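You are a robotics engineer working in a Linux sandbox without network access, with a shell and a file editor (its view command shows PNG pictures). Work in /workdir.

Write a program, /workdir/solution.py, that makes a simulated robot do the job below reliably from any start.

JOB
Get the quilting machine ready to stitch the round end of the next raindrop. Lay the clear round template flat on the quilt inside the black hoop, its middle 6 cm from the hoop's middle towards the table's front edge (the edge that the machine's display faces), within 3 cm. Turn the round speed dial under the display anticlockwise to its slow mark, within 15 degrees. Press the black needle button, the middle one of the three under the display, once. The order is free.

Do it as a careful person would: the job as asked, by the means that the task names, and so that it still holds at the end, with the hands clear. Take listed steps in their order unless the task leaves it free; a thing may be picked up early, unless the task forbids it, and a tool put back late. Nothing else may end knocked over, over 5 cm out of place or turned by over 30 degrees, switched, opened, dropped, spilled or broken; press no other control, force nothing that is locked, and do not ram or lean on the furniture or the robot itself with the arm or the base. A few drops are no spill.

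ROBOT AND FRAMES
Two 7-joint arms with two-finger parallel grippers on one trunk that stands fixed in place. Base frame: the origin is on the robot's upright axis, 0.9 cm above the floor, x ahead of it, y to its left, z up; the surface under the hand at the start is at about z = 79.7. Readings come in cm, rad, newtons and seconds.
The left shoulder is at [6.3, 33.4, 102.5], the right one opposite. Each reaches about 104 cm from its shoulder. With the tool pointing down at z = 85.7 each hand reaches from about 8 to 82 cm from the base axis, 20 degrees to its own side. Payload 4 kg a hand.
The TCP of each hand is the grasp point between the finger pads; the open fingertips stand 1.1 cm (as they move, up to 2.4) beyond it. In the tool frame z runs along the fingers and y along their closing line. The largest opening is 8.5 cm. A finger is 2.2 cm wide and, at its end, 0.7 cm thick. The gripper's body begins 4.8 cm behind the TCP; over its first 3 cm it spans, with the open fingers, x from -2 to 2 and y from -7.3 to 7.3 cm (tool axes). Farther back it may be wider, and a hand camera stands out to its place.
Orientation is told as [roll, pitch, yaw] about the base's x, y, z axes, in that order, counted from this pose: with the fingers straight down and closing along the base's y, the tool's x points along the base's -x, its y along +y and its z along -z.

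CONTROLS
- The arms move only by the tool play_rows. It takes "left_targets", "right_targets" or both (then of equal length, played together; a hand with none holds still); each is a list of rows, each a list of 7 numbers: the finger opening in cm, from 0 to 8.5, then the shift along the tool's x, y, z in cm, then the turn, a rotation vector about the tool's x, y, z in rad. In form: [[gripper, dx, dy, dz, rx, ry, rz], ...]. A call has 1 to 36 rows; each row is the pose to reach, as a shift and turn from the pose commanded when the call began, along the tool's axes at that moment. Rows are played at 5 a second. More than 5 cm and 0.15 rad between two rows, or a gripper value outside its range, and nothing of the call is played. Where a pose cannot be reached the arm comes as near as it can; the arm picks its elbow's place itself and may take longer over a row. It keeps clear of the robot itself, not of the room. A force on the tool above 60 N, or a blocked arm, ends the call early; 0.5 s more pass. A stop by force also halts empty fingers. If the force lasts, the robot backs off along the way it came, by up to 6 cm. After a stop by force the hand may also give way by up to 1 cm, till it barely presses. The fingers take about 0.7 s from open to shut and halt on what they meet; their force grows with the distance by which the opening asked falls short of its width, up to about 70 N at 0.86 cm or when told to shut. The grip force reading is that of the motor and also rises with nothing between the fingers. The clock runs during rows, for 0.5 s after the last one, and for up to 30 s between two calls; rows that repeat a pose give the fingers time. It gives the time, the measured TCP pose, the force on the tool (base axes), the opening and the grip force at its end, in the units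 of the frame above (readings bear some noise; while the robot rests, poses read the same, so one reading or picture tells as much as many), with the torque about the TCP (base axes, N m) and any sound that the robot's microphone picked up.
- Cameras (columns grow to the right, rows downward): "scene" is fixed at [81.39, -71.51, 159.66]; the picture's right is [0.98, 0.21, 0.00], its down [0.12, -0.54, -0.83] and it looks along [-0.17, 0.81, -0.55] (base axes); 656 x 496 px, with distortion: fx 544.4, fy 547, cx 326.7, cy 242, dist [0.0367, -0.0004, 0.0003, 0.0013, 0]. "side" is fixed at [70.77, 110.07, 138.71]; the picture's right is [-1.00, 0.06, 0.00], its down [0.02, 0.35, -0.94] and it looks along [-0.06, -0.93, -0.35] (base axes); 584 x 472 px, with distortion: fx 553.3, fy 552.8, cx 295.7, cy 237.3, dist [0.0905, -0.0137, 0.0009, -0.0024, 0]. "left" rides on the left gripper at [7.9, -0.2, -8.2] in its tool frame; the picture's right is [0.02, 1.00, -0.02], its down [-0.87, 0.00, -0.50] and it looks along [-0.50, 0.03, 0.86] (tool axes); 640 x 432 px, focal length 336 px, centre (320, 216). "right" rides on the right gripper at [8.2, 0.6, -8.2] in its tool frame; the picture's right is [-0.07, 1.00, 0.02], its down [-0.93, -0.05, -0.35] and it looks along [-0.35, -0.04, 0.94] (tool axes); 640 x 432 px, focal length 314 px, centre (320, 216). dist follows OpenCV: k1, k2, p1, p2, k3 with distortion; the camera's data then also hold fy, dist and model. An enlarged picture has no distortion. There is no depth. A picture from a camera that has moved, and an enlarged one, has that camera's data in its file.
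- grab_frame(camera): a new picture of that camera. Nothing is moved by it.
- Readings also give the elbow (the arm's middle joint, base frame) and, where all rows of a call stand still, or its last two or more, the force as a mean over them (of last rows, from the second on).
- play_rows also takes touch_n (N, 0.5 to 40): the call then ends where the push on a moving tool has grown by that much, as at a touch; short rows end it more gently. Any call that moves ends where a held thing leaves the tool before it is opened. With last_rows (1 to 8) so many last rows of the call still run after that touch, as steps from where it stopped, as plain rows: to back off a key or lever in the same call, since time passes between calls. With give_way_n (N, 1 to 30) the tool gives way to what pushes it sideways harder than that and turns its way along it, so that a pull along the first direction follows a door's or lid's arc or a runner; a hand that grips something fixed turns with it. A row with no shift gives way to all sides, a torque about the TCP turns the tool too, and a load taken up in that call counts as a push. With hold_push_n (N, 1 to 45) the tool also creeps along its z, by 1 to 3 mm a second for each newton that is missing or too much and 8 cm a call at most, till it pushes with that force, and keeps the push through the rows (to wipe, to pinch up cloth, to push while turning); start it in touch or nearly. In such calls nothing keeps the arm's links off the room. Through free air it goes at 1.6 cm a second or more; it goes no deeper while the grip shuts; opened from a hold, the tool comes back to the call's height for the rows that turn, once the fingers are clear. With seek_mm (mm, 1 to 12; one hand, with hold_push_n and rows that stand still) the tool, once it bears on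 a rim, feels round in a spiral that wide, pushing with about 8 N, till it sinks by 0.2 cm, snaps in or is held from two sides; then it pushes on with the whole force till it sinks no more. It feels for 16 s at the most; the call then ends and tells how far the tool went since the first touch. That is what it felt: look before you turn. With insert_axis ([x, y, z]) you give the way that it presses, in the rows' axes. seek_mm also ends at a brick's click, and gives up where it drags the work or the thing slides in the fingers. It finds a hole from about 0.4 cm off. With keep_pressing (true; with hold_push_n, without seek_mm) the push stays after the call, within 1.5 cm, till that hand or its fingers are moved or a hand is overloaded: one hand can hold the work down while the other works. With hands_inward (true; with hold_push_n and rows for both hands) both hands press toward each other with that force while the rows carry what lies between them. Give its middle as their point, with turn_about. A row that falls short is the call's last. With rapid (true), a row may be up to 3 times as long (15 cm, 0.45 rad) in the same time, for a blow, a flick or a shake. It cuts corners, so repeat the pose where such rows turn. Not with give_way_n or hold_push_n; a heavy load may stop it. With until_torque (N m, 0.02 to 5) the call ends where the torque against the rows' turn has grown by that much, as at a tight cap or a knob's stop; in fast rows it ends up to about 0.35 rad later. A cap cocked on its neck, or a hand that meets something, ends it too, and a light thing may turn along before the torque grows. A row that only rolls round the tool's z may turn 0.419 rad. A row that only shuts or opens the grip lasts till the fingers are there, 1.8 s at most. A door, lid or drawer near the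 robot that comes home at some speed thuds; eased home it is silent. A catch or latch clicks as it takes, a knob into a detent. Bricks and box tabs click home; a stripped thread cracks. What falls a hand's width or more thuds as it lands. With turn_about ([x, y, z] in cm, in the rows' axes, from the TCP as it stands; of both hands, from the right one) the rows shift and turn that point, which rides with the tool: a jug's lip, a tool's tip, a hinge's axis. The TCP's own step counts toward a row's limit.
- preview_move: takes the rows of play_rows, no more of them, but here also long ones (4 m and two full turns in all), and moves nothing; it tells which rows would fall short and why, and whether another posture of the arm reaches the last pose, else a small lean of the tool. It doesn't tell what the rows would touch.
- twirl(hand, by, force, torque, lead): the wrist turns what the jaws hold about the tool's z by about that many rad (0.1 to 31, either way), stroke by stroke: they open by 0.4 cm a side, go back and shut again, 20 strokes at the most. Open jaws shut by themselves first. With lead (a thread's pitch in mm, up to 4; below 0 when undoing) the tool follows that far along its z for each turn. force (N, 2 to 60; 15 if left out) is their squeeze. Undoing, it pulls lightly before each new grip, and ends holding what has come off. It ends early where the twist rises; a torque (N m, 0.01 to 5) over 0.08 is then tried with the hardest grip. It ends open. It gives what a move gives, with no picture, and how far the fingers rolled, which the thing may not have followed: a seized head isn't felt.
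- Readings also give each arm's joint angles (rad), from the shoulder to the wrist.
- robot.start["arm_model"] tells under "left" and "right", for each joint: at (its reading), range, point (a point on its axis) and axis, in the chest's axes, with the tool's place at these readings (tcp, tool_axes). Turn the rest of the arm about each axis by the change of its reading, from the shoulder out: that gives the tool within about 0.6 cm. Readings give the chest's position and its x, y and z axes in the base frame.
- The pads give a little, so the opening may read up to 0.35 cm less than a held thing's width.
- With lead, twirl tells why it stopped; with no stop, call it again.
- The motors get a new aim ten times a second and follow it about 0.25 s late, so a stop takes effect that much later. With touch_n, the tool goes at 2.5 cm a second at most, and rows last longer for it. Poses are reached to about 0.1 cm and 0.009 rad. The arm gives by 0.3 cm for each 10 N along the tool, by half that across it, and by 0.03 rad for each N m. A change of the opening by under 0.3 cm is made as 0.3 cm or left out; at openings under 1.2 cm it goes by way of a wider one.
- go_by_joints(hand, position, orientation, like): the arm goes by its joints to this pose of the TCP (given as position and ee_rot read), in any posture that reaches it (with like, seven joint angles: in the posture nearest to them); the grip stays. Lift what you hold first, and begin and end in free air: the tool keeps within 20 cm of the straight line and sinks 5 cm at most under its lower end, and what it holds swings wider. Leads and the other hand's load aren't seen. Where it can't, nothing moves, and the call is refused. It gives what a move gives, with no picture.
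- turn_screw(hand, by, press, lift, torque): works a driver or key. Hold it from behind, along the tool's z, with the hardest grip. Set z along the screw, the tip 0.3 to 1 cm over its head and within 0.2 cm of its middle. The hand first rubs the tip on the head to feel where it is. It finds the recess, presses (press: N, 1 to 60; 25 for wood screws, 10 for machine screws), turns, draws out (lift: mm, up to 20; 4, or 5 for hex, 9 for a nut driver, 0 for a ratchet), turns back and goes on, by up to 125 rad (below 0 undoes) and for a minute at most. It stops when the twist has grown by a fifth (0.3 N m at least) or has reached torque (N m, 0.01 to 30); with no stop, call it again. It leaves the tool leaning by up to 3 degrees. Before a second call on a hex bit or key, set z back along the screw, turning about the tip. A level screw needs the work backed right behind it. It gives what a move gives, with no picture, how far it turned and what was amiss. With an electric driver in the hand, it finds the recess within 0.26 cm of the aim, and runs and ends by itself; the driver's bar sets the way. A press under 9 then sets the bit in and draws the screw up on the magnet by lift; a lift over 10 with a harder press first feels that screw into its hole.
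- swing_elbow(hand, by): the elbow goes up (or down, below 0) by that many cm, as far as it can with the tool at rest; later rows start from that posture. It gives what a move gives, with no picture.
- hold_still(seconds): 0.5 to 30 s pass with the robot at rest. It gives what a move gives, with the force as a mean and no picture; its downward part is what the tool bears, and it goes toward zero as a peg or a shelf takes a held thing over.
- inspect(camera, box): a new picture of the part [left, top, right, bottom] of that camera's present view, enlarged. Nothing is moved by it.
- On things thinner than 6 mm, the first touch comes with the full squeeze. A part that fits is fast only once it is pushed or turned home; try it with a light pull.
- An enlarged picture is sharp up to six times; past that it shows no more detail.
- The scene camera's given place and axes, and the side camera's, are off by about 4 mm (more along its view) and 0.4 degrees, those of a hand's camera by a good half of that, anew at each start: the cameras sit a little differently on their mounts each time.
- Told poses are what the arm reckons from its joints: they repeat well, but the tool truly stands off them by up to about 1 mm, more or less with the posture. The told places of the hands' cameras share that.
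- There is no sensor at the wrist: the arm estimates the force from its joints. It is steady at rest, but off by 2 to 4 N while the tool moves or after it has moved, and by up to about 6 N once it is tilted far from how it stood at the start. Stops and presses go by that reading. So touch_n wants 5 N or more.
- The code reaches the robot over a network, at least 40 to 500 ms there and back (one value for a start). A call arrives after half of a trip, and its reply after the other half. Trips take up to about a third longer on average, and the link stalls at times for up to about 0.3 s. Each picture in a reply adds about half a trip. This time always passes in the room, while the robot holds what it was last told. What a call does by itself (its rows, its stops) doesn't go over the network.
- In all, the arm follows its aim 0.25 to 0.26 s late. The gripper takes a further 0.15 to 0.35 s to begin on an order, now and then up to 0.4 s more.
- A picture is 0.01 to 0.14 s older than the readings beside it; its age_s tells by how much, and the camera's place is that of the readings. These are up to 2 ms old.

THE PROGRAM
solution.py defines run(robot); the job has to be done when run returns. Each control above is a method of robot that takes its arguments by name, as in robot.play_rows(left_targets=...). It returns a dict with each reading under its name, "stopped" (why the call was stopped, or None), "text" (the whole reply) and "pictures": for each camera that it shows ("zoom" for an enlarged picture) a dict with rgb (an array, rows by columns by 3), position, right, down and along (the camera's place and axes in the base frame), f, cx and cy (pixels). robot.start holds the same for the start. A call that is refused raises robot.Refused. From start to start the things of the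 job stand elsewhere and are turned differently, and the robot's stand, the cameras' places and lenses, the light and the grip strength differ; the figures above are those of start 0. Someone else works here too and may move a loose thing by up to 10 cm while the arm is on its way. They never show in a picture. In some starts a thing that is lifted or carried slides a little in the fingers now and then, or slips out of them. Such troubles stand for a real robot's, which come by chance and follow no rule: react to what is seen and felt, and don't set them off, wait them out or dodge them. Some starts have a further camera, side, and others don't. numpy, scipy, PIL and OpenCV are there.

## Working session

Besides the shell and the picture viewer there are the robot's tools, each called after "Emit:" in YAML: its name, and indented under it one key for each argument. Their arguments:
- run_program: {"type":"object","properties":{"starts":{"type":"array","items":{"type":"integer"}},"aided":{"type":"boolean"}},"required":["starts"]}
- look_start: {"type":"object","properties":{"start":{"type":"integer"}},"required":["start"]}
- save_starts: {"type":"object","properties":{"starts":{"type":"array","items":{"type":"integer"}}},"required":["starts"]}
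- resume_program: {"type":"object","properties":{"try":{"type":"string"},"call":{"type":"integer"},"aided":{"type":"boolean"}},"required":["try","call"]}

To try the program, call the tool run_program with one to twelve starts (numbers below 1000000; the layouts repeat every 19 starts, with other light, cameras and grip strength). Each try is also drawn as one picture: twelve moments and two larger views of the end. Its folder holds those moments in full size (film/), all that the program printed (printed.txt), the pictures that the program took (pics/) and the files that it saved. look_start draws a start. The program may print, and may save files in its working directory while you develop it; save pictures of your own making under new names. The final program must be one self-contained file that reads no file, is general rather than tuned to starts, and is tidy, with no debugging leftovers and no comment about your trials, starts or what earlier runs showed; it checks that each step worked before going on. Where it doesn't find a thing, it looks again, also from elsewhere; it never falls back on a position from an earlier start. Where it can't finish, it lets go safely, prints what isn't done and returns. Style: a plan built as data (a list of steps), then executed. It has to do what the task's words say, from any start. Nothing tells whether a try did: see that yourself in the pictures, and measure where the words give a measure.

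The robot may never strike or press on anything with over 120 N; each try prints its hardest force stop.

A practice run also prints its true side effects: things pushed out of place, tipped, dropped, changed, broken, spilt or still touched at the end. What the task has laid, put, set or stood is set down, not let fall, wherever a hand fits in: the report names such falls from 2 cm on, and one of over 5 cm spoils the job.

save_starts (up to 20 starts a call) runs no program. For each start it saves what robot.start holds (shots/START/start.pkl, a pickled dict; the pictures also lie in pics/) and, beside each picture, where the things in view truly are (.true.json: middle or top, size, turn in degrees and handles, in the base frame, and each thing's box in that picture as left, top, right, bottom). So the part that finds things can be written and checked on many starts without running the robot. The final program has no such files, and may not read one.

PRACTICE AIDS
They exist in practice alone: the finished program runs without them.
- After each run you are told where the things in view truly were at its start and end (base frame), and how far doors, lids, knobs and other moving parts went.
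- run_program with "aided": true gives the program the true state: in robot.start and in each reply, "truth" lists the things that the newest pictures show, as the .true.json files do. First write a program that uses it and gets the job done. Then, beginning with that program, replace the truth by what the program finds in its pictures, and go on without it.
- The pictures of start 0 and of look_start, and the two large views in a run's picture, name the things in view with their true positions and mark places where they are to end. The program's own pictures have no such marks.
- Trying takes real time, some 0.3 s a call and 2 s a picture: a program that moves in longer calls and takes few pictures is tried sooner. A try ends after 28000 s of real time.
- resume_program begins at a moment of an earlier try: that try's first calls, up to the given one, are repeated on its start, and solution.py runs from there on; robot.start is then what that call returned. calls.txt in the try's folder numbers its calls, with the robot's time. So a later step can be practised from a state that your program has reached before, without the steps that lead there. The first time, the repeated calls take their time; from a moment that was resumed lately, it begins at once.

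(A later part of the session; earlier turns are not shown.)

Emit:
run_program:
  starts: [20,23,24,26,29,32,33,35]
  aided: true

```text
start 20: the program ran to its end; ended at 14 s after 11 calls; force stops 0; side effects: none; picture: runs/006_start20/film.png
truly, at the start (base frame, cm): round quilting template middle [45.0, -5.8, 73.7], turned 142.0 degrees; machine bed top [93.2, 16.0, 73.4], turned -84.0 degrees; speed dial middle [86.3, 15.2, 95.2], turned to 70.0 degrees (shut 0.0, open 140.0); needle up and down button middle [86.9, 15.3, 100.5], slid to -0.0 (shut 0.0, open 0.2)
truly, at the end (base frame, cm): round quilting template middle [45.0, -5.8, 73.7], turned 142.0 degrees; machine bed top [93.2, 16.0, 73.4], turned -84.0 degrees; speed dial middle [86.3, 15.2, 95.2], turned to 70.0 degrees (shut 0.0, open 140.0); needle up and down button middle [86.9, 15.3, 100.5], slid to -0.0 (shut 0.0, open 0.2); machine lamp button middle [87.3, 12.0, 100.5], slid to -0.0 (shut 0.0, open 0.2); start and stop button middle [86.6, 18.6, 100.5], slid to -0.0 (shut 0.0, open 0.2); thread tension dial middle [95.1, 12.4, 96.2], turned to 70.0 degrees (shut 0.0, open 140.0); machine power switch middle [94.7, 19.7, 99.1], turned to 7.0 degrees (shut -7.0, open 7.0); quilting hoop middle [91.5, 15.3, 75.6], turned -84.0 degrees; quilting foot middle [93.0, 17.1, 77.6], slid to -0.0 (shut 0.0, open 0.9); needle bar middle [93.3, 16.0, 77.7], slid to -0.0 (shut 0.0, open 3.1); foot lifter lever middle [98.4, 20.5, 93.3], turned to -0.0 degrees (shut 0.0, open 50.0); handwheel middle [104.8, 12.7, 99.8], turned to 0.0 degrees (shut 0.0, open 360.0); patchwork quilt middle [101.8, 15.3, 74.4], its own corners [[63.7, 52.6, 73.8], [72.2, -27.8, 73.6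], [139.9, -22.1, 73.8], [138.3, 58.9, 73.8]], 86% lying open
truly, parts that move: speed dial turns from 0 (shut) to 140 (open) degrees: 70 at the start, 70 to 70 on the way, 70 at the end; needle up and down button slides from 0 (shut) to 2 (open) mm: -0 at the start, -0 to -0 on the way, -0 at the end; start and stop button slides from 0 (shut) to 2 (open) mm: -0 at the start, -0 to -0 on the way, -0 at the end; machine lamp button slides from 0 (shut) to 2 (open) mm: -0 at the start, -0 to -0 on the way, -0 at the end; machine power switch turns from -7 (shut) to 7 (open) degrees: 7 at the start, 7 to 7 on the way, 7 at the end; thread tension dial turns from 0 (shut) to 140 (open) degrees: 70 at the start, 70 to 70 on the way, 70 at the end; quilting foot slides from 0 (shut) to 9 (open) mm: -0 at the start, -0 to -0 on the way, -0 at the end; needle bar slides from 0 (shut) to 31 (open) mm: -0 at the start, -0 to -0 on the way, -0 at the end
#1 play r 1.2 [29.04, -12.43, 113.84] f [-0.6, -1.4, -0.7] w 8.53 q [0.6, 0.2, -0.0, 1.4, -0.1, 1.8, 2.6] 
#2 grab_frame right ([45.0, -5.8, 73.7], 0) 70.0 None
#3 play r 3.2 [42.45, -12.36, 109.38] f [-1.5, -0.9, -2.0] w 8.53 q [0.5, 0.5, 0.1, 1.1, -0.1, 1.9, 2.7] 
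#4 grab_frame right ([45.0, -5.8, 73.7], 0) 70.0 None
#5 go_by_joints REFUSED it found no way there; nothing moved
#6 play l 8.3 [50.67, 23.21, 111.69] f [-0.7, 1.0, 4.3] w 8.53 q [-1.3, 1.0, -1.7, 2.5, -0.1, -0.7, 1.2] left hand out of reach, approached as far as the arm can: row 20 (row 20: joint 4 at its end (1 is at the shoulder); short by 0.3 cm and 0.07 rad)
     err [-0.99  0.21  0.23] 0.199
#7 grab_frame left ([45.0, -5.8, 73.7], 0) 70.0 None
#8 play l 10.9 [51.68, 22.91, 111.26] f [-0.7, 1.0, 4.9] w 8.53 q [-1.3, 0.7, -1.5, 2.5, 0.3, -0.7, 0.7] left hand out of reach, approached as far as the arm can: row 1 (row 1: joint 4 at its end (1 is at the shoulder); short by 2.1 cm and 0.052 rad)
     err [-21.65   9.12  14.06] 0.681
#9 grab_frame left ([45.0, -5.8, 73.7], 0) 70.0 None
#10 play l 13.8 [68.44, 13.09, 91.82] f [-0.2, -0.8, 0.7] w 8.53 q [-0.1, 1.1, -1.1, 1.9, -0.8, -1.5, 1.0] 
     err [-0.2  -0.18 -0.11] 0.004
#11 grab_frame left ([45.0, -5.8, 73.7], 0) 70.0 -0.0

start 23: the program ran to its end; ended at 12 s after 11 calls; force stops 0; side effects: none; picture: runs/006_start23/film.png
truly, at the start (base frame, cm): round quilting template middle [33.6, 7.9, 79.7], turned 107.0 degrees; machine bed top [85.6, 17.3, 79.4], turned -86.0 degrees; speed dial middle [78.1, 16.8, 102.8], turned to 70.0 degrees (shut 0.0, open 140.0); needle up and down button middle [78.9, 16.8, 108.6], slid to -0.0 (shut 0.0, open 0.2)
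truly, at the end (base frame, cm): round quilting template middle [33.6, 7.9, 79.7], turned 107.0 degrees; machine bed top [85.6, 17.3, 79.4], turned -86.0 degrees; speed dial middle [78.1, 16.8, 102.8], turned to 70.0 degrees (shut 0.0, open 140.0); needle up and down button middle [78.9, 16.8, 108.6], slid to -0.0 (shut 0.0, open 0.2); start and stop button middle [78.6, 20.3, 108.6], slid to -0.0 (shut 0.0, open 0.2); machine lamp button middle [79.2, 13.3, 108.6], slid to -0.0 (shut 0.0, open 0.2); thread tension dial middle [87.5, 13.4, 104.0], turned to 70.0 degrees (shut 0.0, open 140.0); foot lifter lever middle [91.4, 22.0, 100.8], turned to -0.0 degrees (shut 0.0, open 50.0); quilting foot middle [85.5, 18.5, 84.0], slid to -0.0 (shut 0.0, open 0.9); needle bar middle [85.7, 17.4, 84.0], slid to -0.0 (shut 0.0, open 3.3); quilting hoop middle [83.7, 16.6, 81.7], turned -86.0 degrees
truly, parts that move: speed dial turns from 0 (shut) to 140 (open) degrees: 70 at the start, 70 to 70 on the way, 70 at the end; needle up and down button slides from 0 (shut) to 2 (open) mm: -0 at the start, -0 to -0 on the way, -0 at the end; machine lamp button slides from 0 (shut) to 2 (open) mm: -0 at the start, -0 to -0 on the way, -0 at the end; start and stop button slides from 0 (shut) to 2 (open) mm: -0 at the start, -0 to -0 on the way, -0 at the end; thread tension dial turns from 0 (shut) to 140 (open) degrees: 70 at the start, 70 to 70 on the way, 70 at the end; foot lifter lever turns from 0 (shut) to 50 (open) degrees: -0 at the start, -0 to -0 on the way, -0 at the end; quilting foot slides from 0 (shut) to 9 (open) mm: -0 at the start, -0 to -0 on the way, -0 at the end; needle bar slides from 0 (shut) to 33 (open) mm: -0 at the start, -0 to -0 on the way, -0 at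 the end
#1 play r 1.4 [29.61, -11.64, 113.7] f [0.9, 0.8, 1.4] w 8.53 q [0.5, 0.2, -0.1, 1.4, -0.1, 1.8, 2.6] 
#2 grab_frame right ([33.6, 7.9, 79.7], 0) 70.0 None
#3 play r 3.0 [43.11, -11.64, 109.27] f [-0.2, 0.3, 2.0] w 8.53 q [0.4, 0.5, 0.0, 1.1, -0.1, 1.9, 2.8] 
#4 grab_frame right ([33.6, 7.9, 79.7], 0) 70.0 None
#5 go_by_joints REFUSED it found no way there; nothing moved
#6 play l 8.2 [49.7, 21.87, 112.67] f [0.0, 0.3, 1.5] w 8.53 q [0.2, 0.2, 0.6, 2.5, -2.0, 1.3, 2.8] left hand out of reach, approached as far as the arm can: row 19 (row 19: joint 4 at its end (1 is at the shoulder); short by 1.1 cm and 0.14 rad)
     err [-2.05 -0.02  0.98] 0.269
#7 grab_frame left ([33.6, 7.9, 79.7], 0) 70.0 None
#8 play l 10.9 [51.72, 21.13, 112.08] f [2.5, -1.3, 2.2] w 8.53 q [-0.6, 0.2, -0.4, 2.5, -2.3, 1.1, 3.1] left hand out of reach, approached as far as the arm can: row 1 (row 1: joint 4, 7 at its end (1 is at the shoulder); short by 1.0 cm and 0.052 rad)
     err [-14.04   6.36   6.47] 0.66
#9 grab_frame left ([33.6, 7.9, 79.7], 0) 70.0 -0.0
#10 play l 11.8 [52.33, 20.71, 111.54] f [0.7, -1.8, 2.9] w 8.53 q [-0.5, 0.2, -0.4, 2.5, -2.4, 1.1, 3.1] left hand out of reach, approached as far as the arm can: row 1 (row 1: joint 4, 7 at its end (1 is at the shoulder); short by 1.9 cm and 0.087 rad)
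     err [-8.45  6.33 11.63] 0.722
#11 grab_frame left ([33.6, 7.9, 79.7], 0) 70.0 -0.0

start 24: the program ran to its end; ended at 20 s after 11 calls; force stops 0; side effects: none; picture: runs/006_start24/film.png
truly, at the start (base frame, cm): round quilting template middle [48.1, 3.7, 80.8], turned -101.0 degrees; machine bed top [95.2, 5.2, 80.5], turned -95.0 degrees; speed dial middle [87.7, 5.8, 104.0], turned to 70.0 degrees (shut 0.0, open 140.0); needle up and down button middle [88.4, 5.8, 109.8], slid to -0.0 (shut 0.0, open 0.2)
truly, at the end (base frame, cm): round quilting template middle [48.1, 3.7, 80.8], turned -101.0 degrees; machine bed top [95.2, 5.2, 80.5], turned -95.0 degrees; speed dial middle [87.7, 5.8, 104.0], turned to 70.0 degrees (shut 0.0, open 140.0); needle up and down button middle [88.4, 5.8, 109.8], slid to -0.0 (shut 0.0, open 0.2); start and stop button middle [88.7, 9.3, 109.8], slid to -0.0 (shut 0.0, open 0.2); machine lamp button middle [88.1, 2.2, 109.8], slid to -0.0 (shut 0.0, open 0.2); thread tension dial middle [96.4, 1.0, 105.2], turned to 70.0 degrees (shut 0.0, open 140.0); machine power switch middle [97.6, 8.8, 108.3], turned to 7.0 degrees (shut -7.0, open 7.0); quilting foot middle [95.2, 6.3, 85.1], slid to -0.0 (shut 0.0, open 0.9); needle bar middle [95.3, 5.2, 85.1], slid to -0.0 (shut 0.0, open 3.4); quilting hoop middle [93.2, 4.8, 82.8], turned -95.0 degrees; foot lifter lever middle [101.7, 8.9, 102.0], turned to -0.0 degrees (shut 0.0, open 50.0); handwheel middle [106.8, -0.8, 109.1], turned to 0.0 degrees (shut 0.0, open 360.0); patchwork quilt middle [104.3, 2.6, 81.6], its own corners [[71.7, 50.2, 80.9], [63.7, -36.9, 80.7], [136.7, -45.1, 81.0], [152.1, 41.2, 80.9]], 86% lying open
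truly, parts that move: speed dial turns from 0 (shut) to 140 (open) degrees: 70 at the start, 70 to 70 on the way, 70 at the end; needle up and down button slides from 0 (shut) to 2 (open) mm: -0 at the start, -0 to -0 on the way, -0 at the end; start and stop button slides from 0 (shut) to 2 (open) mm: -0 at the start, -0 to -0 on the way, -0 at the end; machine lamp button slides from 0 (shut) to 2 (open) mm: -0 at the start, -0 to -0 on the way, -0 at the end; thread tension dial turns from 0 (shut) to 140 (open) degrees: 70 at the start, 70 to 70 on the way, 70 at the end; machine power switch turns from -7 (shut) to 7 (open) degrees: 7 at the start, 7 to 7 on the way, 7 at the end; foot lifter lever turns from 0 (shut) to 50 (open) degrees: -0 at the start, -0 to -0 on the way, -0 at the end; quilting foot slides from 0 (shut) to 9 (open) mm: -0 at the start, -0 to -0 on the way, -0 at the end
#1 play r 1.2 [29.43, -11.99, 114.6] f [1.2, 2.2, -2.4] w 8.51 q [0.6, 0.1, -0.1, 1.4, -0.1, 1.8, 2.5] 
#2 grab_frame right ([48.1, 3.7, 80.8], 0) 70.0 None
#3 play r 3.0 [42.96, -12.04, 110.2] f [-1.5, 2.4, -2.7] w 8.51 q [0.4, 0.5, -0.0, 1.1, -0.1, 1.8, 2.7] 
#4 grab_frame right ([48.1, 3.7, 80.8], 0) 70.0 None
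#5 go_by_joints REFUSED it found no way there; nothing moved
#6 play l 11.4 [50.96, 22.73, 112.67] f [1.9, -2.3, 2.1] w 8.51 q [-0.8, 0.2, -0.5, 2.5, -2.2, 1.1, 3.1] left hand out of reach, approached as far as the arm can: row 19 (row 19: joint 4, 7 at its end (1 is at the shoulder); short by 0.5 cm and 0.07 rad)
     err [-1.4  -0.09  0.76] 0.211
#7 grab_frame left ([48.1, 3.7, 80.8], 0) 70.0 None
#8 play l 17.1 [75.45, 7.16, 107.1] f [4.3, -1.6, 4.3] w 8.51 q [1.3, 1.7, 1.8, 1.9, -3.1, 0.7, 1.4] 
#9 grab_frame left ([48.1, 3.7, 80.8], 0) 70.0 -0.0
#10 play l 19.4 [70.56, 7.3, 101.22] f [3.9, -1.1, 0.7] w 8.51 q [1.3, 0.9, 1.3, 1.9, -2.3, 0.4, 1.6] 
#11 grab_frame left ([48.1, 3.7, 80.8], 0) 70.0 -0.0

start 26: the program ran to its end; ended at 21 s after 11 calls; force stops 0; side effects: none; picture: runs/006_start26/film.png
truly, at the start (base frame, cm): round quilting template middle [54.3, -13.0, 79.1], turned -83.0 degrees; machine bed top [94.3, -0.4, 78.8], turned -95.0 degrees; speed dial middle [86.9, 0.2, 101.7], turned to 70.0 degrees (shut 0.0, open 140.0); needle up and down button middle [87.7, 0.1, 107.4], slid to -0.0 (shut 0.0, open 0.2)
truly, at the end (base frame, cm): round quilting template middle [54.3, -13.0, 79.1], turned -83.0 degrees; machine bed top [94.3, -0.4, 78.8], turned -95.0 degrees; speed dial middle [86.9, 0.2, 101.7], turned to 70.0 degrees (shut 0.0, open 140.0); needle up and down button middle [87.7, 0.1, 107.4], slid to -0.0 (shut 0.0, open 0.2); machine lamp button middle [87.4, -3.4, 107.4], slid to -0.0 (shut 0.0, open 0.2); start and stop button middle [88.0, 3.6, 107.4], slid to -0.0 (shut 0.0, open 0.2); thread tension dial middle [95.5, -4.5, 102.9], turned to 70.0 degrees (shut 0.0, open 140.0); machine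 power switch middle [96.6, 3.1, 105.9], turned to 7.0 degrees (shut -7.0, open 7.0); quilting foot middle [94.3, 0.7, 83.2], slid to -0.0 (shut 0.0, open 0.9); needle bar middle [94.4, -0.4, 83.3], slid to -0.0 (shut 0.0, open 3.3); quilting hoop middle [92.3, -0.9, 81.0], turned -95.0 degrees; foot lifter lever middle [100.6, 3.2, 99.8], turned to -0.0 degrees (shut 0.0, open 50.0); handwheel middle [105.6, -6.2, 106.7], turned to 0.0 degrees (shut 0.0, open 360.0); patchwork quilt middle [103.0, -2.9, 79.9], its own corners [[70.5, 43.5, 79.2], [63.2, -41.8, 79.0], [134.9, -49.3, 79.2], [149.6, 34.8, 79.2]], 86% lying open
truly, parts that move: speed dial turns from 0 (shut) to 140 (open) degrees: 70 at the start, 70 to 70 on the way, 70 at the end; needle up and down button slides from 0 (shut) to 2 (open) mm: -0 at the start, -0 to -0 on the way, -0 at the end; machine lamp button slides from 0 (shut) to 2 (open) mm: -0 at the start, -0 to -0 on the way, -0 at the end; start and stop button slides from 0 (shut) to 2 (open) mm: -0 at the start, -0 to -0 on the way, -0 at the end; thread tension dial turns from 0 (shut) to 140 (open) degrees: 70 at the start, 70 to 70 on the way, 70 at the end; machine power switch turns from -7 (shut) to 7 (open) degrees: 7 at the start, 7 to 7 on the way, 7 at the end; foot lifter lever turns from 0 (shut) to 50 (open) degrees: -0 at the start, -0 to -0 on the way, -0 at the end; quilting foot slides from 0 (shut) to 9 (open) mm: -0 at the start, -0 to -0 on the way, -0 at the end
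#1 play r 1.3 [30.15, -11.55, 113.81] f [0.4, -1.3, 0.8] w 8.53 q [0.6, 0.2, -0.0, 1.4, -0.1, 1.8, 2.5] 
#2 grab_frame right ([54.3, -13.0, 79.1], 0) 70.0 None
#3 play r 3.6 [43.54, -11.52, 109.46] f [-0.2, 0.2, 1.7] w 8.53 q [0.4, 0.5, -0.0, 1.1, -0.1, 1.8, 2.7] 
#4 grab_frame right ([54.3, -13.0, 79.1], 0) 70.0 None
#5 go_by_joints REFUSED it found no way there; nothing moved
#6 play l 13.4 [52.22, 21.81, 112.85] f [-2.9, -1.7, -2.1] w 8.53 q [-1.2, 0.8, -1.5, 2.5, 0.3, -0.8, 0.7] left hand out of reach, approached as far as the arm can: row 21 (row 21: joint 4 at its end (1 is at the shoulder); short by 1.0 cm and 0.14 rad)
     err [-0.68 -0.6   0.55] 0.144
#7 grab_frame left ([54.3, -13.0, 79.1], 0) 70.0 None
#8 play l 17.5 [75.37, 1.15, 105.24] f [-5.0, 0.0, -0.8] w 8.53 q [0.1, 1.2, -1.0, 1.7, -0.1, -1.6, 1.0] 
#9 grab_frame left ([54.3, -13.0, 79.1], 0) 70.0 -0.0
#10 play l 20.4 [70.54, 1.31, 98.9] f [-2.8, -1.1, 0.5] w 8.53 q [-0.0, 1.1, -1.2, 1.8, -0.7, -1.4, 1.2] 
#11 grab_frame left ([54.3, -13.0, 79.1], 0) 70.0 -0.0

start 29: the program ran to its end; ended at 13 s after 11 calls; force stops 0; side effects: none; picture: runs/006_start29/film.png
truly, at the start (base frame, cm): round quilting template middle [38.1, -1.7, 78.6], turned -141.0 degrees; machine bed top [88.0, 9.5, 78.3], turned -87.0 degrees; speed dial middle [80.6, 9.1, 101.5], turned to 70.0 degrees (shut 0.0, open 140.0); needle up and down button middle [81.3, 9.2, 107.2], slid to -0.0 (shut 0.0, open 0.2)
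truly, at the end (base frame, cm): round quilting template middle [38.1, -1.7, 78.6], turned -141.0 degrees; machine bed top [88.0, 9.5, 78.3], turned -87.0 degrees; speed dial middle [80.6, 9.1, 101.5], turned to 70.0 degrees (shut 0.0, open 140.0); needle up and down button middle [81.3, 9.2, 107.2], slid to -0.0 (shut 0.0, open 0.2); start and stop button middle [81.1, 12.7, 107.2], slid to -0.0 (shut 0.0, open 0.2); machine lamp button middle [81.5, 5.7, 107.2], slid to -0.0 (shut 0.0, open 0.2); machine power switch middle [89.9, 13.4, 105.7], turned to 7.0 degrees (shut -7.0, open 7.0); thread tension dial middle [89.7, 5.6, 102.6], turned to 70.0 degrees (shut 0.0, open 140.0); foot lifter lever middle [93.8, 14.0, 99.5], turned to -0.0 degrees (shut 0.0, open 50.0)
truly, parts that move: speed dial turns from 0 (shut) to 140 (open) degrees: 70 at the start, 70 to 70 on the way, 70 at the end; needle up and down button slides from 0 (shut) to 2 (open) mm: -0 at the start, -0 to -0 on the way, -0 at the end; machine lamp button slides from 0 (shut) to 2 (open) mm: -0 at the start, -0 to -0 on the way, -0 at the end; start and stop button slides from 0 (shut) to 2 (open) mm: -0 at the start, -0 to -0 on the way, -0 at the end; machine power switch turns from -7 (shut) to 7 (open) degrees: 7 at the start, 7 to 7 on the way, 7 at the end; thread tension dial turns from 0 (shut) to 140 (open) degrees: 70 at the start, 70 to 70 on the way, 70 at the end; foot lifter lever turns from 0 (shut) to 50 (open) degrees: -0 at the start, -0 to -0 on the way, -0 at the end
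#1 play r 1.0 [30.27, -13.09, 114.88] f [1.0, -0.2, -2.6] w 8.51 q [0.6, 0.1, -0.0, 1.4, -0.1, 1.7, 2.4] 
#2 grab_frame right ([38.1, -1.7, 78.6], 0) 70.0 None
#3 play r 3.0 [43.63, -13.15, 110.45] f [-2.2, 0.3, 0.7] w 8.51 q [0.4, 0.4, 0.0, 1.1, -0.1, 1.8, 2.6] 
#4 grab_frame right ([38.1, -1.7, 78.6], 0) 70.0 None
#5 go_by_joints REFUSED it found no way there; nothing moved
#6 play l 8.4 [50.06, 22.18, 112.45] f [-3.0, -4.3, -0.5] w 8.51 q [-0.3, 0.1, -0.0, 2.5, -2.1, 1.2, 2.8] left hand out of reach, approached as far as the arm can: row 20 (row 20: joint 4 at its end (1 is at the shoulder); short by 0.8 cm and 0.122 rad)
     err [-1.56 -0.46  0.55] 0.26
#7 grab_frame left ([38.1, -1.7, 78.6], 0) 70.0 None
#8 play l 11.0 [51.87, 20.98, 111.91] f [-2.6, -2.3, 0.5] w 8.51 q [-0.9, 0.3, -0.8, 2.5, -2.4, 1.0, 3.0] left hand out of reach, approached as far as the arm can: row 1 (row 1: joint 4, 7 at its end (1 is at the shoulder); short by 1.1 cm and 0.035 rad)
     err [-15.85  12.81   7.56] 0.637
#9 grab_frame left ([38.1, -1.7, 78.6], 0) 70.0 None
#10 play l 12.4 [53.05, 19.63, 110.78] f [-4.3, -3.3, -1.4] w 8.51 q [-0.6, 0.2, -0.6, 2.5, -2.6, 1.0, 3.1] left hand out of reach, approached as far as the arm can: row 1 (row 1: joint 4, 7 at its end (1 is at the shoulder); short by 1.1 cm and 0.035 rad)
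     err [-9.86 11.7  11.89] 0.678
#11 grab_frame left ([38.1, -1.7, 78.6], 0) 70.0 None

start 32: the program ran to its end; ended at 11 s after 11 calls; force stops 0; side effects: none; picture: runs/006_start32/film.png
truly, at the start (base frame, cm): round quilting template middle [48.6, -10.4, 70.3], turned -111.0 degrees; machine bed top [90.5, 2.2, 70.0], turned -94.0 degrees; speed dial middle [83.9, 2.6, 90.8], turned to 70.0 degrees (shut 0.0, open 140.0); needle up and down button middle [84.5, 2.6, 95.9], slid to -0.0 (shut 0.0, open 0.2)
truly, at the end (base frame, cm): round quilting template middle [48.6, -10.4, 70.3], turned -111.0 degrees; machine bed top [90.5, 2.2, 70.0], turned -94.0 degrees; speed dial middle [83.9, 2.6, 90.8], turned to 70.0 degrees (shut 0.0, open 140.0); needle up and down button middle [84.5, 2.6, 95.9], slid to -0.0 (shut 0.0, open 0.2); start and stop button middle [84.7, 5.7, 95.9], slid to -0.0 (shut 0.0, open 0.2); machine lamp button middle [84.3, -0.6, 95.9], slid to -0.0 (shut 0.0, open 0.2)
truly, parts that move: speed dial turns from 0 (shut) to 140 (open) degrees: 70 at the start, 70 to 70 on the way, 70 at the end; needle up and down button slides from 0 (shut) to 2 (open) mm: -0 at the start, -0 to -0 on the way, -0 at the end; machine lamp button slides from 0 (shut) to 2 (open) mm: -0 at the start, -0 to -0 on the way, -0 at the end; start and stop button slides from 0 (shut) to 2 (open) mm: -0 at the start, -0 to -0 on the way, -0 at the end
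#1 play r 1.4 [30.17, -11.93, 114.82] f [-1.0, 0.4, -1.8] w 8.51 q [-0.2, 0.2, -1.1, 1.4, 0.1, 1.7, 2.3] 
#2 grab_frame right ([48.6, -10.4, 70.3], 0) 70.0 None
#3 play r 3.0 [43.69, -11.9, 110.36] f [0.1, 0.7, -1.2] w 8.51 q [-0.0, 0.6, -1.0, 1.1, 0.3, 1.8, 2.4] 
#4 grab_frame right ([48.6, -10.4, 70.3], 0) 70.0 None
#5 go_by_joints REFUSED it found no way there; nothing moved
#6 play l 7.8 [49.96, 21.85, 111.89] f [0.2, -0.3, 1.7] w 8.51 q [-0.3, 0.1, 0.0, 2.5, -2.1, 1.1, 2.8] left hand out of reach, approached as far as the arm can: row 19 (row 19: joint 4 at its end (1 is at the shoulder); short by 0.4 cm and 0.052 rad)
     err [-1.84 -1.2   0.51] 0.329
#7 grab_frame left ([48.6, -10.4, 70.3], 0) 70.0 None
#8 play l 10.0 [51.52, 20.69, 110.74] f [1.2, -0.9, 1.5] w 8.51 q [-0.7, 0.2, -0.6, 2.5, -2.3, 1.0, 3.1] left hand out of reach, approached as far as the arm can: row 1 (row 1: joint 4, 7 at its end (1 is at the shoulder); short by 1.2 cm and 0.035 rad)
     err [-19.47  17.21  18.2 ] 0.622
#9 grab_frame left ([48.6, -10.4, 70.3], 0) 70.0 None
#10 play l 11.0 [52.16, 20.1, 110.07] f [0.6, -0.3, 2.0] w 8.51 q [-0.6, 0.2, -0.5, 2.5, -2.4, 1.0, 3.1] left hand out of reach, approached as far as the arm can: row 1 (row 1: joint 4, 7 at its end (1 is at the shoulder); short by 2.2 cm and 0.052 rad)
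     err [-14.28  16.34  22.77] 0.672
#11 grab_frame left ([48.6, -10.4, 70.3], 0) 70.0 None

start 33: the program ran to its end; ended at 18 s after 11 calls; force stops 0; side effects: none; picture: runs/006_start33/film.png
truly, at the start (base frame, cm): round quilting template middle [50.0, -4.5, 81.1], turned -135.0 degrees; machine bed top [88.2, 16.5, 80.8], turned -83.0 degrees; speed dial middle [80.7, 15.6, 104.5], turned to 70.0 degrees (shut 0.0, open 140.0); needle up and down button middle [81.5, 15.7, 110.3], slid to -0.0 (shut 0.0, open 0.2)
truly, at the end (base frame, cm): round quilting template middle [50.0, -4.5, 81.1], turned -135.0 degrees; machine bed top [88.2, 16.5, 80.8], turned -83.0 degrees; speed dial middle [80.7, 15.6, 104.5], turned to 70.0 degrees (shut 0.0, open 140.0); needle up and down button middle [81.5, 15.7, 110.3], slid to -0.0 (shut 0.0, open 0.2); start and stop button middle [81.0, 19.3, 110.3], slid to -0.0 (shut 0.0, open 0.2); machine lamp button middle [81.9, 12.1, 110.3], slid to -0.0 (shut 0.0, open 0.2); thread tension dial middle [90.3, 12.6, 105.7], turned to 70.0 degrees (shut 0.0, open 140.0); foot lifter lever middle [93.9, 21.5, 102.5], turned to -0.0 degrees (shut 0.0, open 50.0)
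truly, parts that move: speed dial turns from 0 (shut) to 140 (open) degrees: 70 at the start, 70 to 70 on the way, 70 at the end; needle up and down button slides from 0 (shut) to 2 (open) mm: -0 at the start, -0 to -0 on the way, -0 at the end; start and stop button slides from 0 (shut) to 2 (open) mm: -0 at the start, -0 to -0 on the way, -0 at the end; machine lamp button slides from 0 (shut) to 2 (open) mm: -0 at the start, -0 to -0 on the way, -0 at the end; thread tension dial turns from 0 (shut) to 140 (open) degrees: 70 at the start, 70 to 70 on the way, 70 at the end; foot lifter lever turns from 0 (shut) to 50 (open) degrees: -0 at the start, -0 to -0 on the way, -0 at the end
#1 play r 1.5 [29.44, -12.94, 113.61] f [0.4, -0.5, 0.8] w 8.53 q [0.6, 0.2, -0.0, 1.4, -0.1, 1.8, 2.6] 
#2 grab_frame right ([50.0, -4.5, 81.1], 0) 70.0 None
#3 play r 3.9 [42.8, -12.85, 109.13] f [0.8, 0.0, 2.6] w 8.53 q [0.5, 0.5, 0.1, 1.1, -0.1, 1.9, 2.8] 
#4 grab_frame right ([50.0, -4.5, 81.1], 0) 70.0 None
#5 go_by_joints REFUSED it found no way there; nothing moved
#6 play l 14.0 [49.9, 22.01, 112.87] f [-0.8, -2.8, -1.0] w 8.53 q [-1.2, 0.3, -1.1, 2.5, -2.2, 1.0, 3.1] left hand out of reach, approached as far as the arm can: row 20 (row 20: joint 4, 7 at its end (1 is at the shoulder); short by 0.9 cm and 0.14 rad)
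     err [-1.8  -0.12  0.98] 0.272
#7 grab_frame left ([50.0, -4.5, 81.1], 0) 70.0 None
#8 play l 15.6 [50.48, 21.79, 112.84] f [-1.5, -2.4, -2.4] w 8.53 q [-1.1, 0.3, -1.0, 2.5, -2.3, 1.0, 3.1] left hand out of reach, approached as far as the arm can: row 1 (row 1: joint 4, 7 at its end (1 is at the shoulder); short by 2.4 cm and 0.087 rad)
     err [-17.77   8.46   5.36] 0.757
#9 grab_frame left ([50.0, -4.5, 81.1], 0) 70.0 None
#10 play l 17.4 [51.27, 21.47, 112.45] f [0.5, -2.9, -2.7] w 8.53 q [-1.0, 0.3, -0.9, 2.5, -2.3, 1.0, 3.0] left hand out of reach, approached as far as the arm can: row 1 (row 1: joint 4, 7 at its end (1 is at the shoulder); short by 1.8 cm and 0.087 rad)
     err [-12.08   8.74  10.62] 0.815
#11 grab_frame left ([50.0, -4.5, 81.1], 0) 70.0 None

start 35: the program ran to its end; ended at 13 s after 11 calls; force stops 0; side effects: none; picture: runs/006_start35/film.png
truly, at the start (base frame, cm): round quilting template middle [36.8, -11.0, 71.0], turned -94.0 degrees; machine bed top [87.3, -2.0, 70.8], turned -96.0 degrees; speed dial middle [80.6, -1.3, 91.8], turned to 70.0 degrees (shut 0.0, open 140.0); needle up and down button middle [81.2, -1.4, 97.0], slid to -0.0 (shut 0.0, open 0.2)
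truly, at the end (base frame, cm): round quilting template middle [36.8, -11.0, 71.0], turned -94.0 degrees; machine bed top [87.3, -2.0, 70.8], turned -96.0 degrees; speed dial middle [80.6, -1.3, 91.8], turned to 70.0 degrees (shut 0.0, open 140.0); needle up and down button middle [81.2, -1.4, 97.0], slid to -0.0 (shut 0.0, open 0.2); start and stop button middle [81.5, 1.8, 97.0], slid to -0.0 (shut 0.0, open 0.2); machine lamp button middle [80.9, -4.6, 97.0], slid to -0.0 (shut 0.0, open 0.2); machine power switch middle [89.5, 1.2, 95.7], turned to 7.0 degrees (shut -7.0, open 7.0)
truly, parts that move: speed dial turns from 0 (shut) to 140 (open) degrees: 70 at the start, 70 to 70 on the way, 70 at the end; needle up and down button slides from 0 (shut) to 2 (open) mm: -0 at the start, -0 to -0 on the way, -0 at the end; machine lamp button slides from 0 (shut) to 2 (open) mm: -0 at the start, -0 to -0 on the way, -0 at the end; start and stop button slides from 0 (shut) to 2 (open) mm: -0 at the start, -0 to -0 on the way, -0 at the end; machine power switch turns from -7 (shut) to 7 (open) degrees: 7 at the start, 7 to 7 on the way, 7 at the end
#1 play r 1.6 [29.94, -11.45, 114.43] f [-1.3, 0.4, 1.0] w 8.53 q [-0.4, 0.3, -1.4, 1.4, 0.1, 1.7, 2.2] 
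#2 grab_frame right ([36.8, -11.0, 71.0], 0) 70.0 None
#3 play r 3.7 [43.37, -11.49, 109.91] f [-0.6, 0.2, 0.3] w 8.53 q [-0.1, 0.7, -1.2, 1.1, 0.4, 1.8, 2.3] 
#4 grab_frame right ([36.8, -11.0, 71.0], 0) 70.0 None
#5 go_by_joints REFUSED it found no way there; nothing moved
#6 play l 9.3 [50.93, 22.72, 110.93] f [-3.1, 2.5, 0.9] w 8.53 q [-0.8, 0.2, -0.6, 2.5, -2.2, 1.0, 3.0] left hand out of reach, approached as far as the arm can: row 20 (row 20: joint 4 at its end (1 is at the shoulder); short by 0.2 cm and 0.052 rad)
     err [-0.69 -0.18  0.05] 0.183
#7 grab_frame left ([36.8, -11.0, 71.0], 0) 70.0 None
#8 play l 10.7 [51.72, 21.99, 110.55] f [-4.8, 1.9, 0.2] w 8.53 q [-0.9, 0.2, -0.7, 2.5, -2.3, 1.0, 3.1] left hand out of reach, approached as far as the arm can: row 1 (row 1: joint 4, 7 at its end (1 is at the shoulder); short by 2.3 cm and 0.035 rad)
     err [-15.97  22.18  17.42] 0.491
#9 grab_frame left ([36.8, -11.0, 71.0], 0) 70.0 None
#10 play l 12.2 [52.23, 21.26, 109.91] f [-4.2, 0.8, 0.5] w 8.53 q [-0.7, 0.2, -0.6, 2.5, -2.4, 1.0, 3.1] left hand out of reach, approached as far as the arm can: row 1 (row 1: joint 4, 7 at its end (1 is at the shoulder); short by 2.3 cm and 0.035 rad)
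     err [-10.62  20.97  21.97] 0.554
#11 grab_frame left ([36.8, -11.0, 71.0], 0) 70.0 None
```

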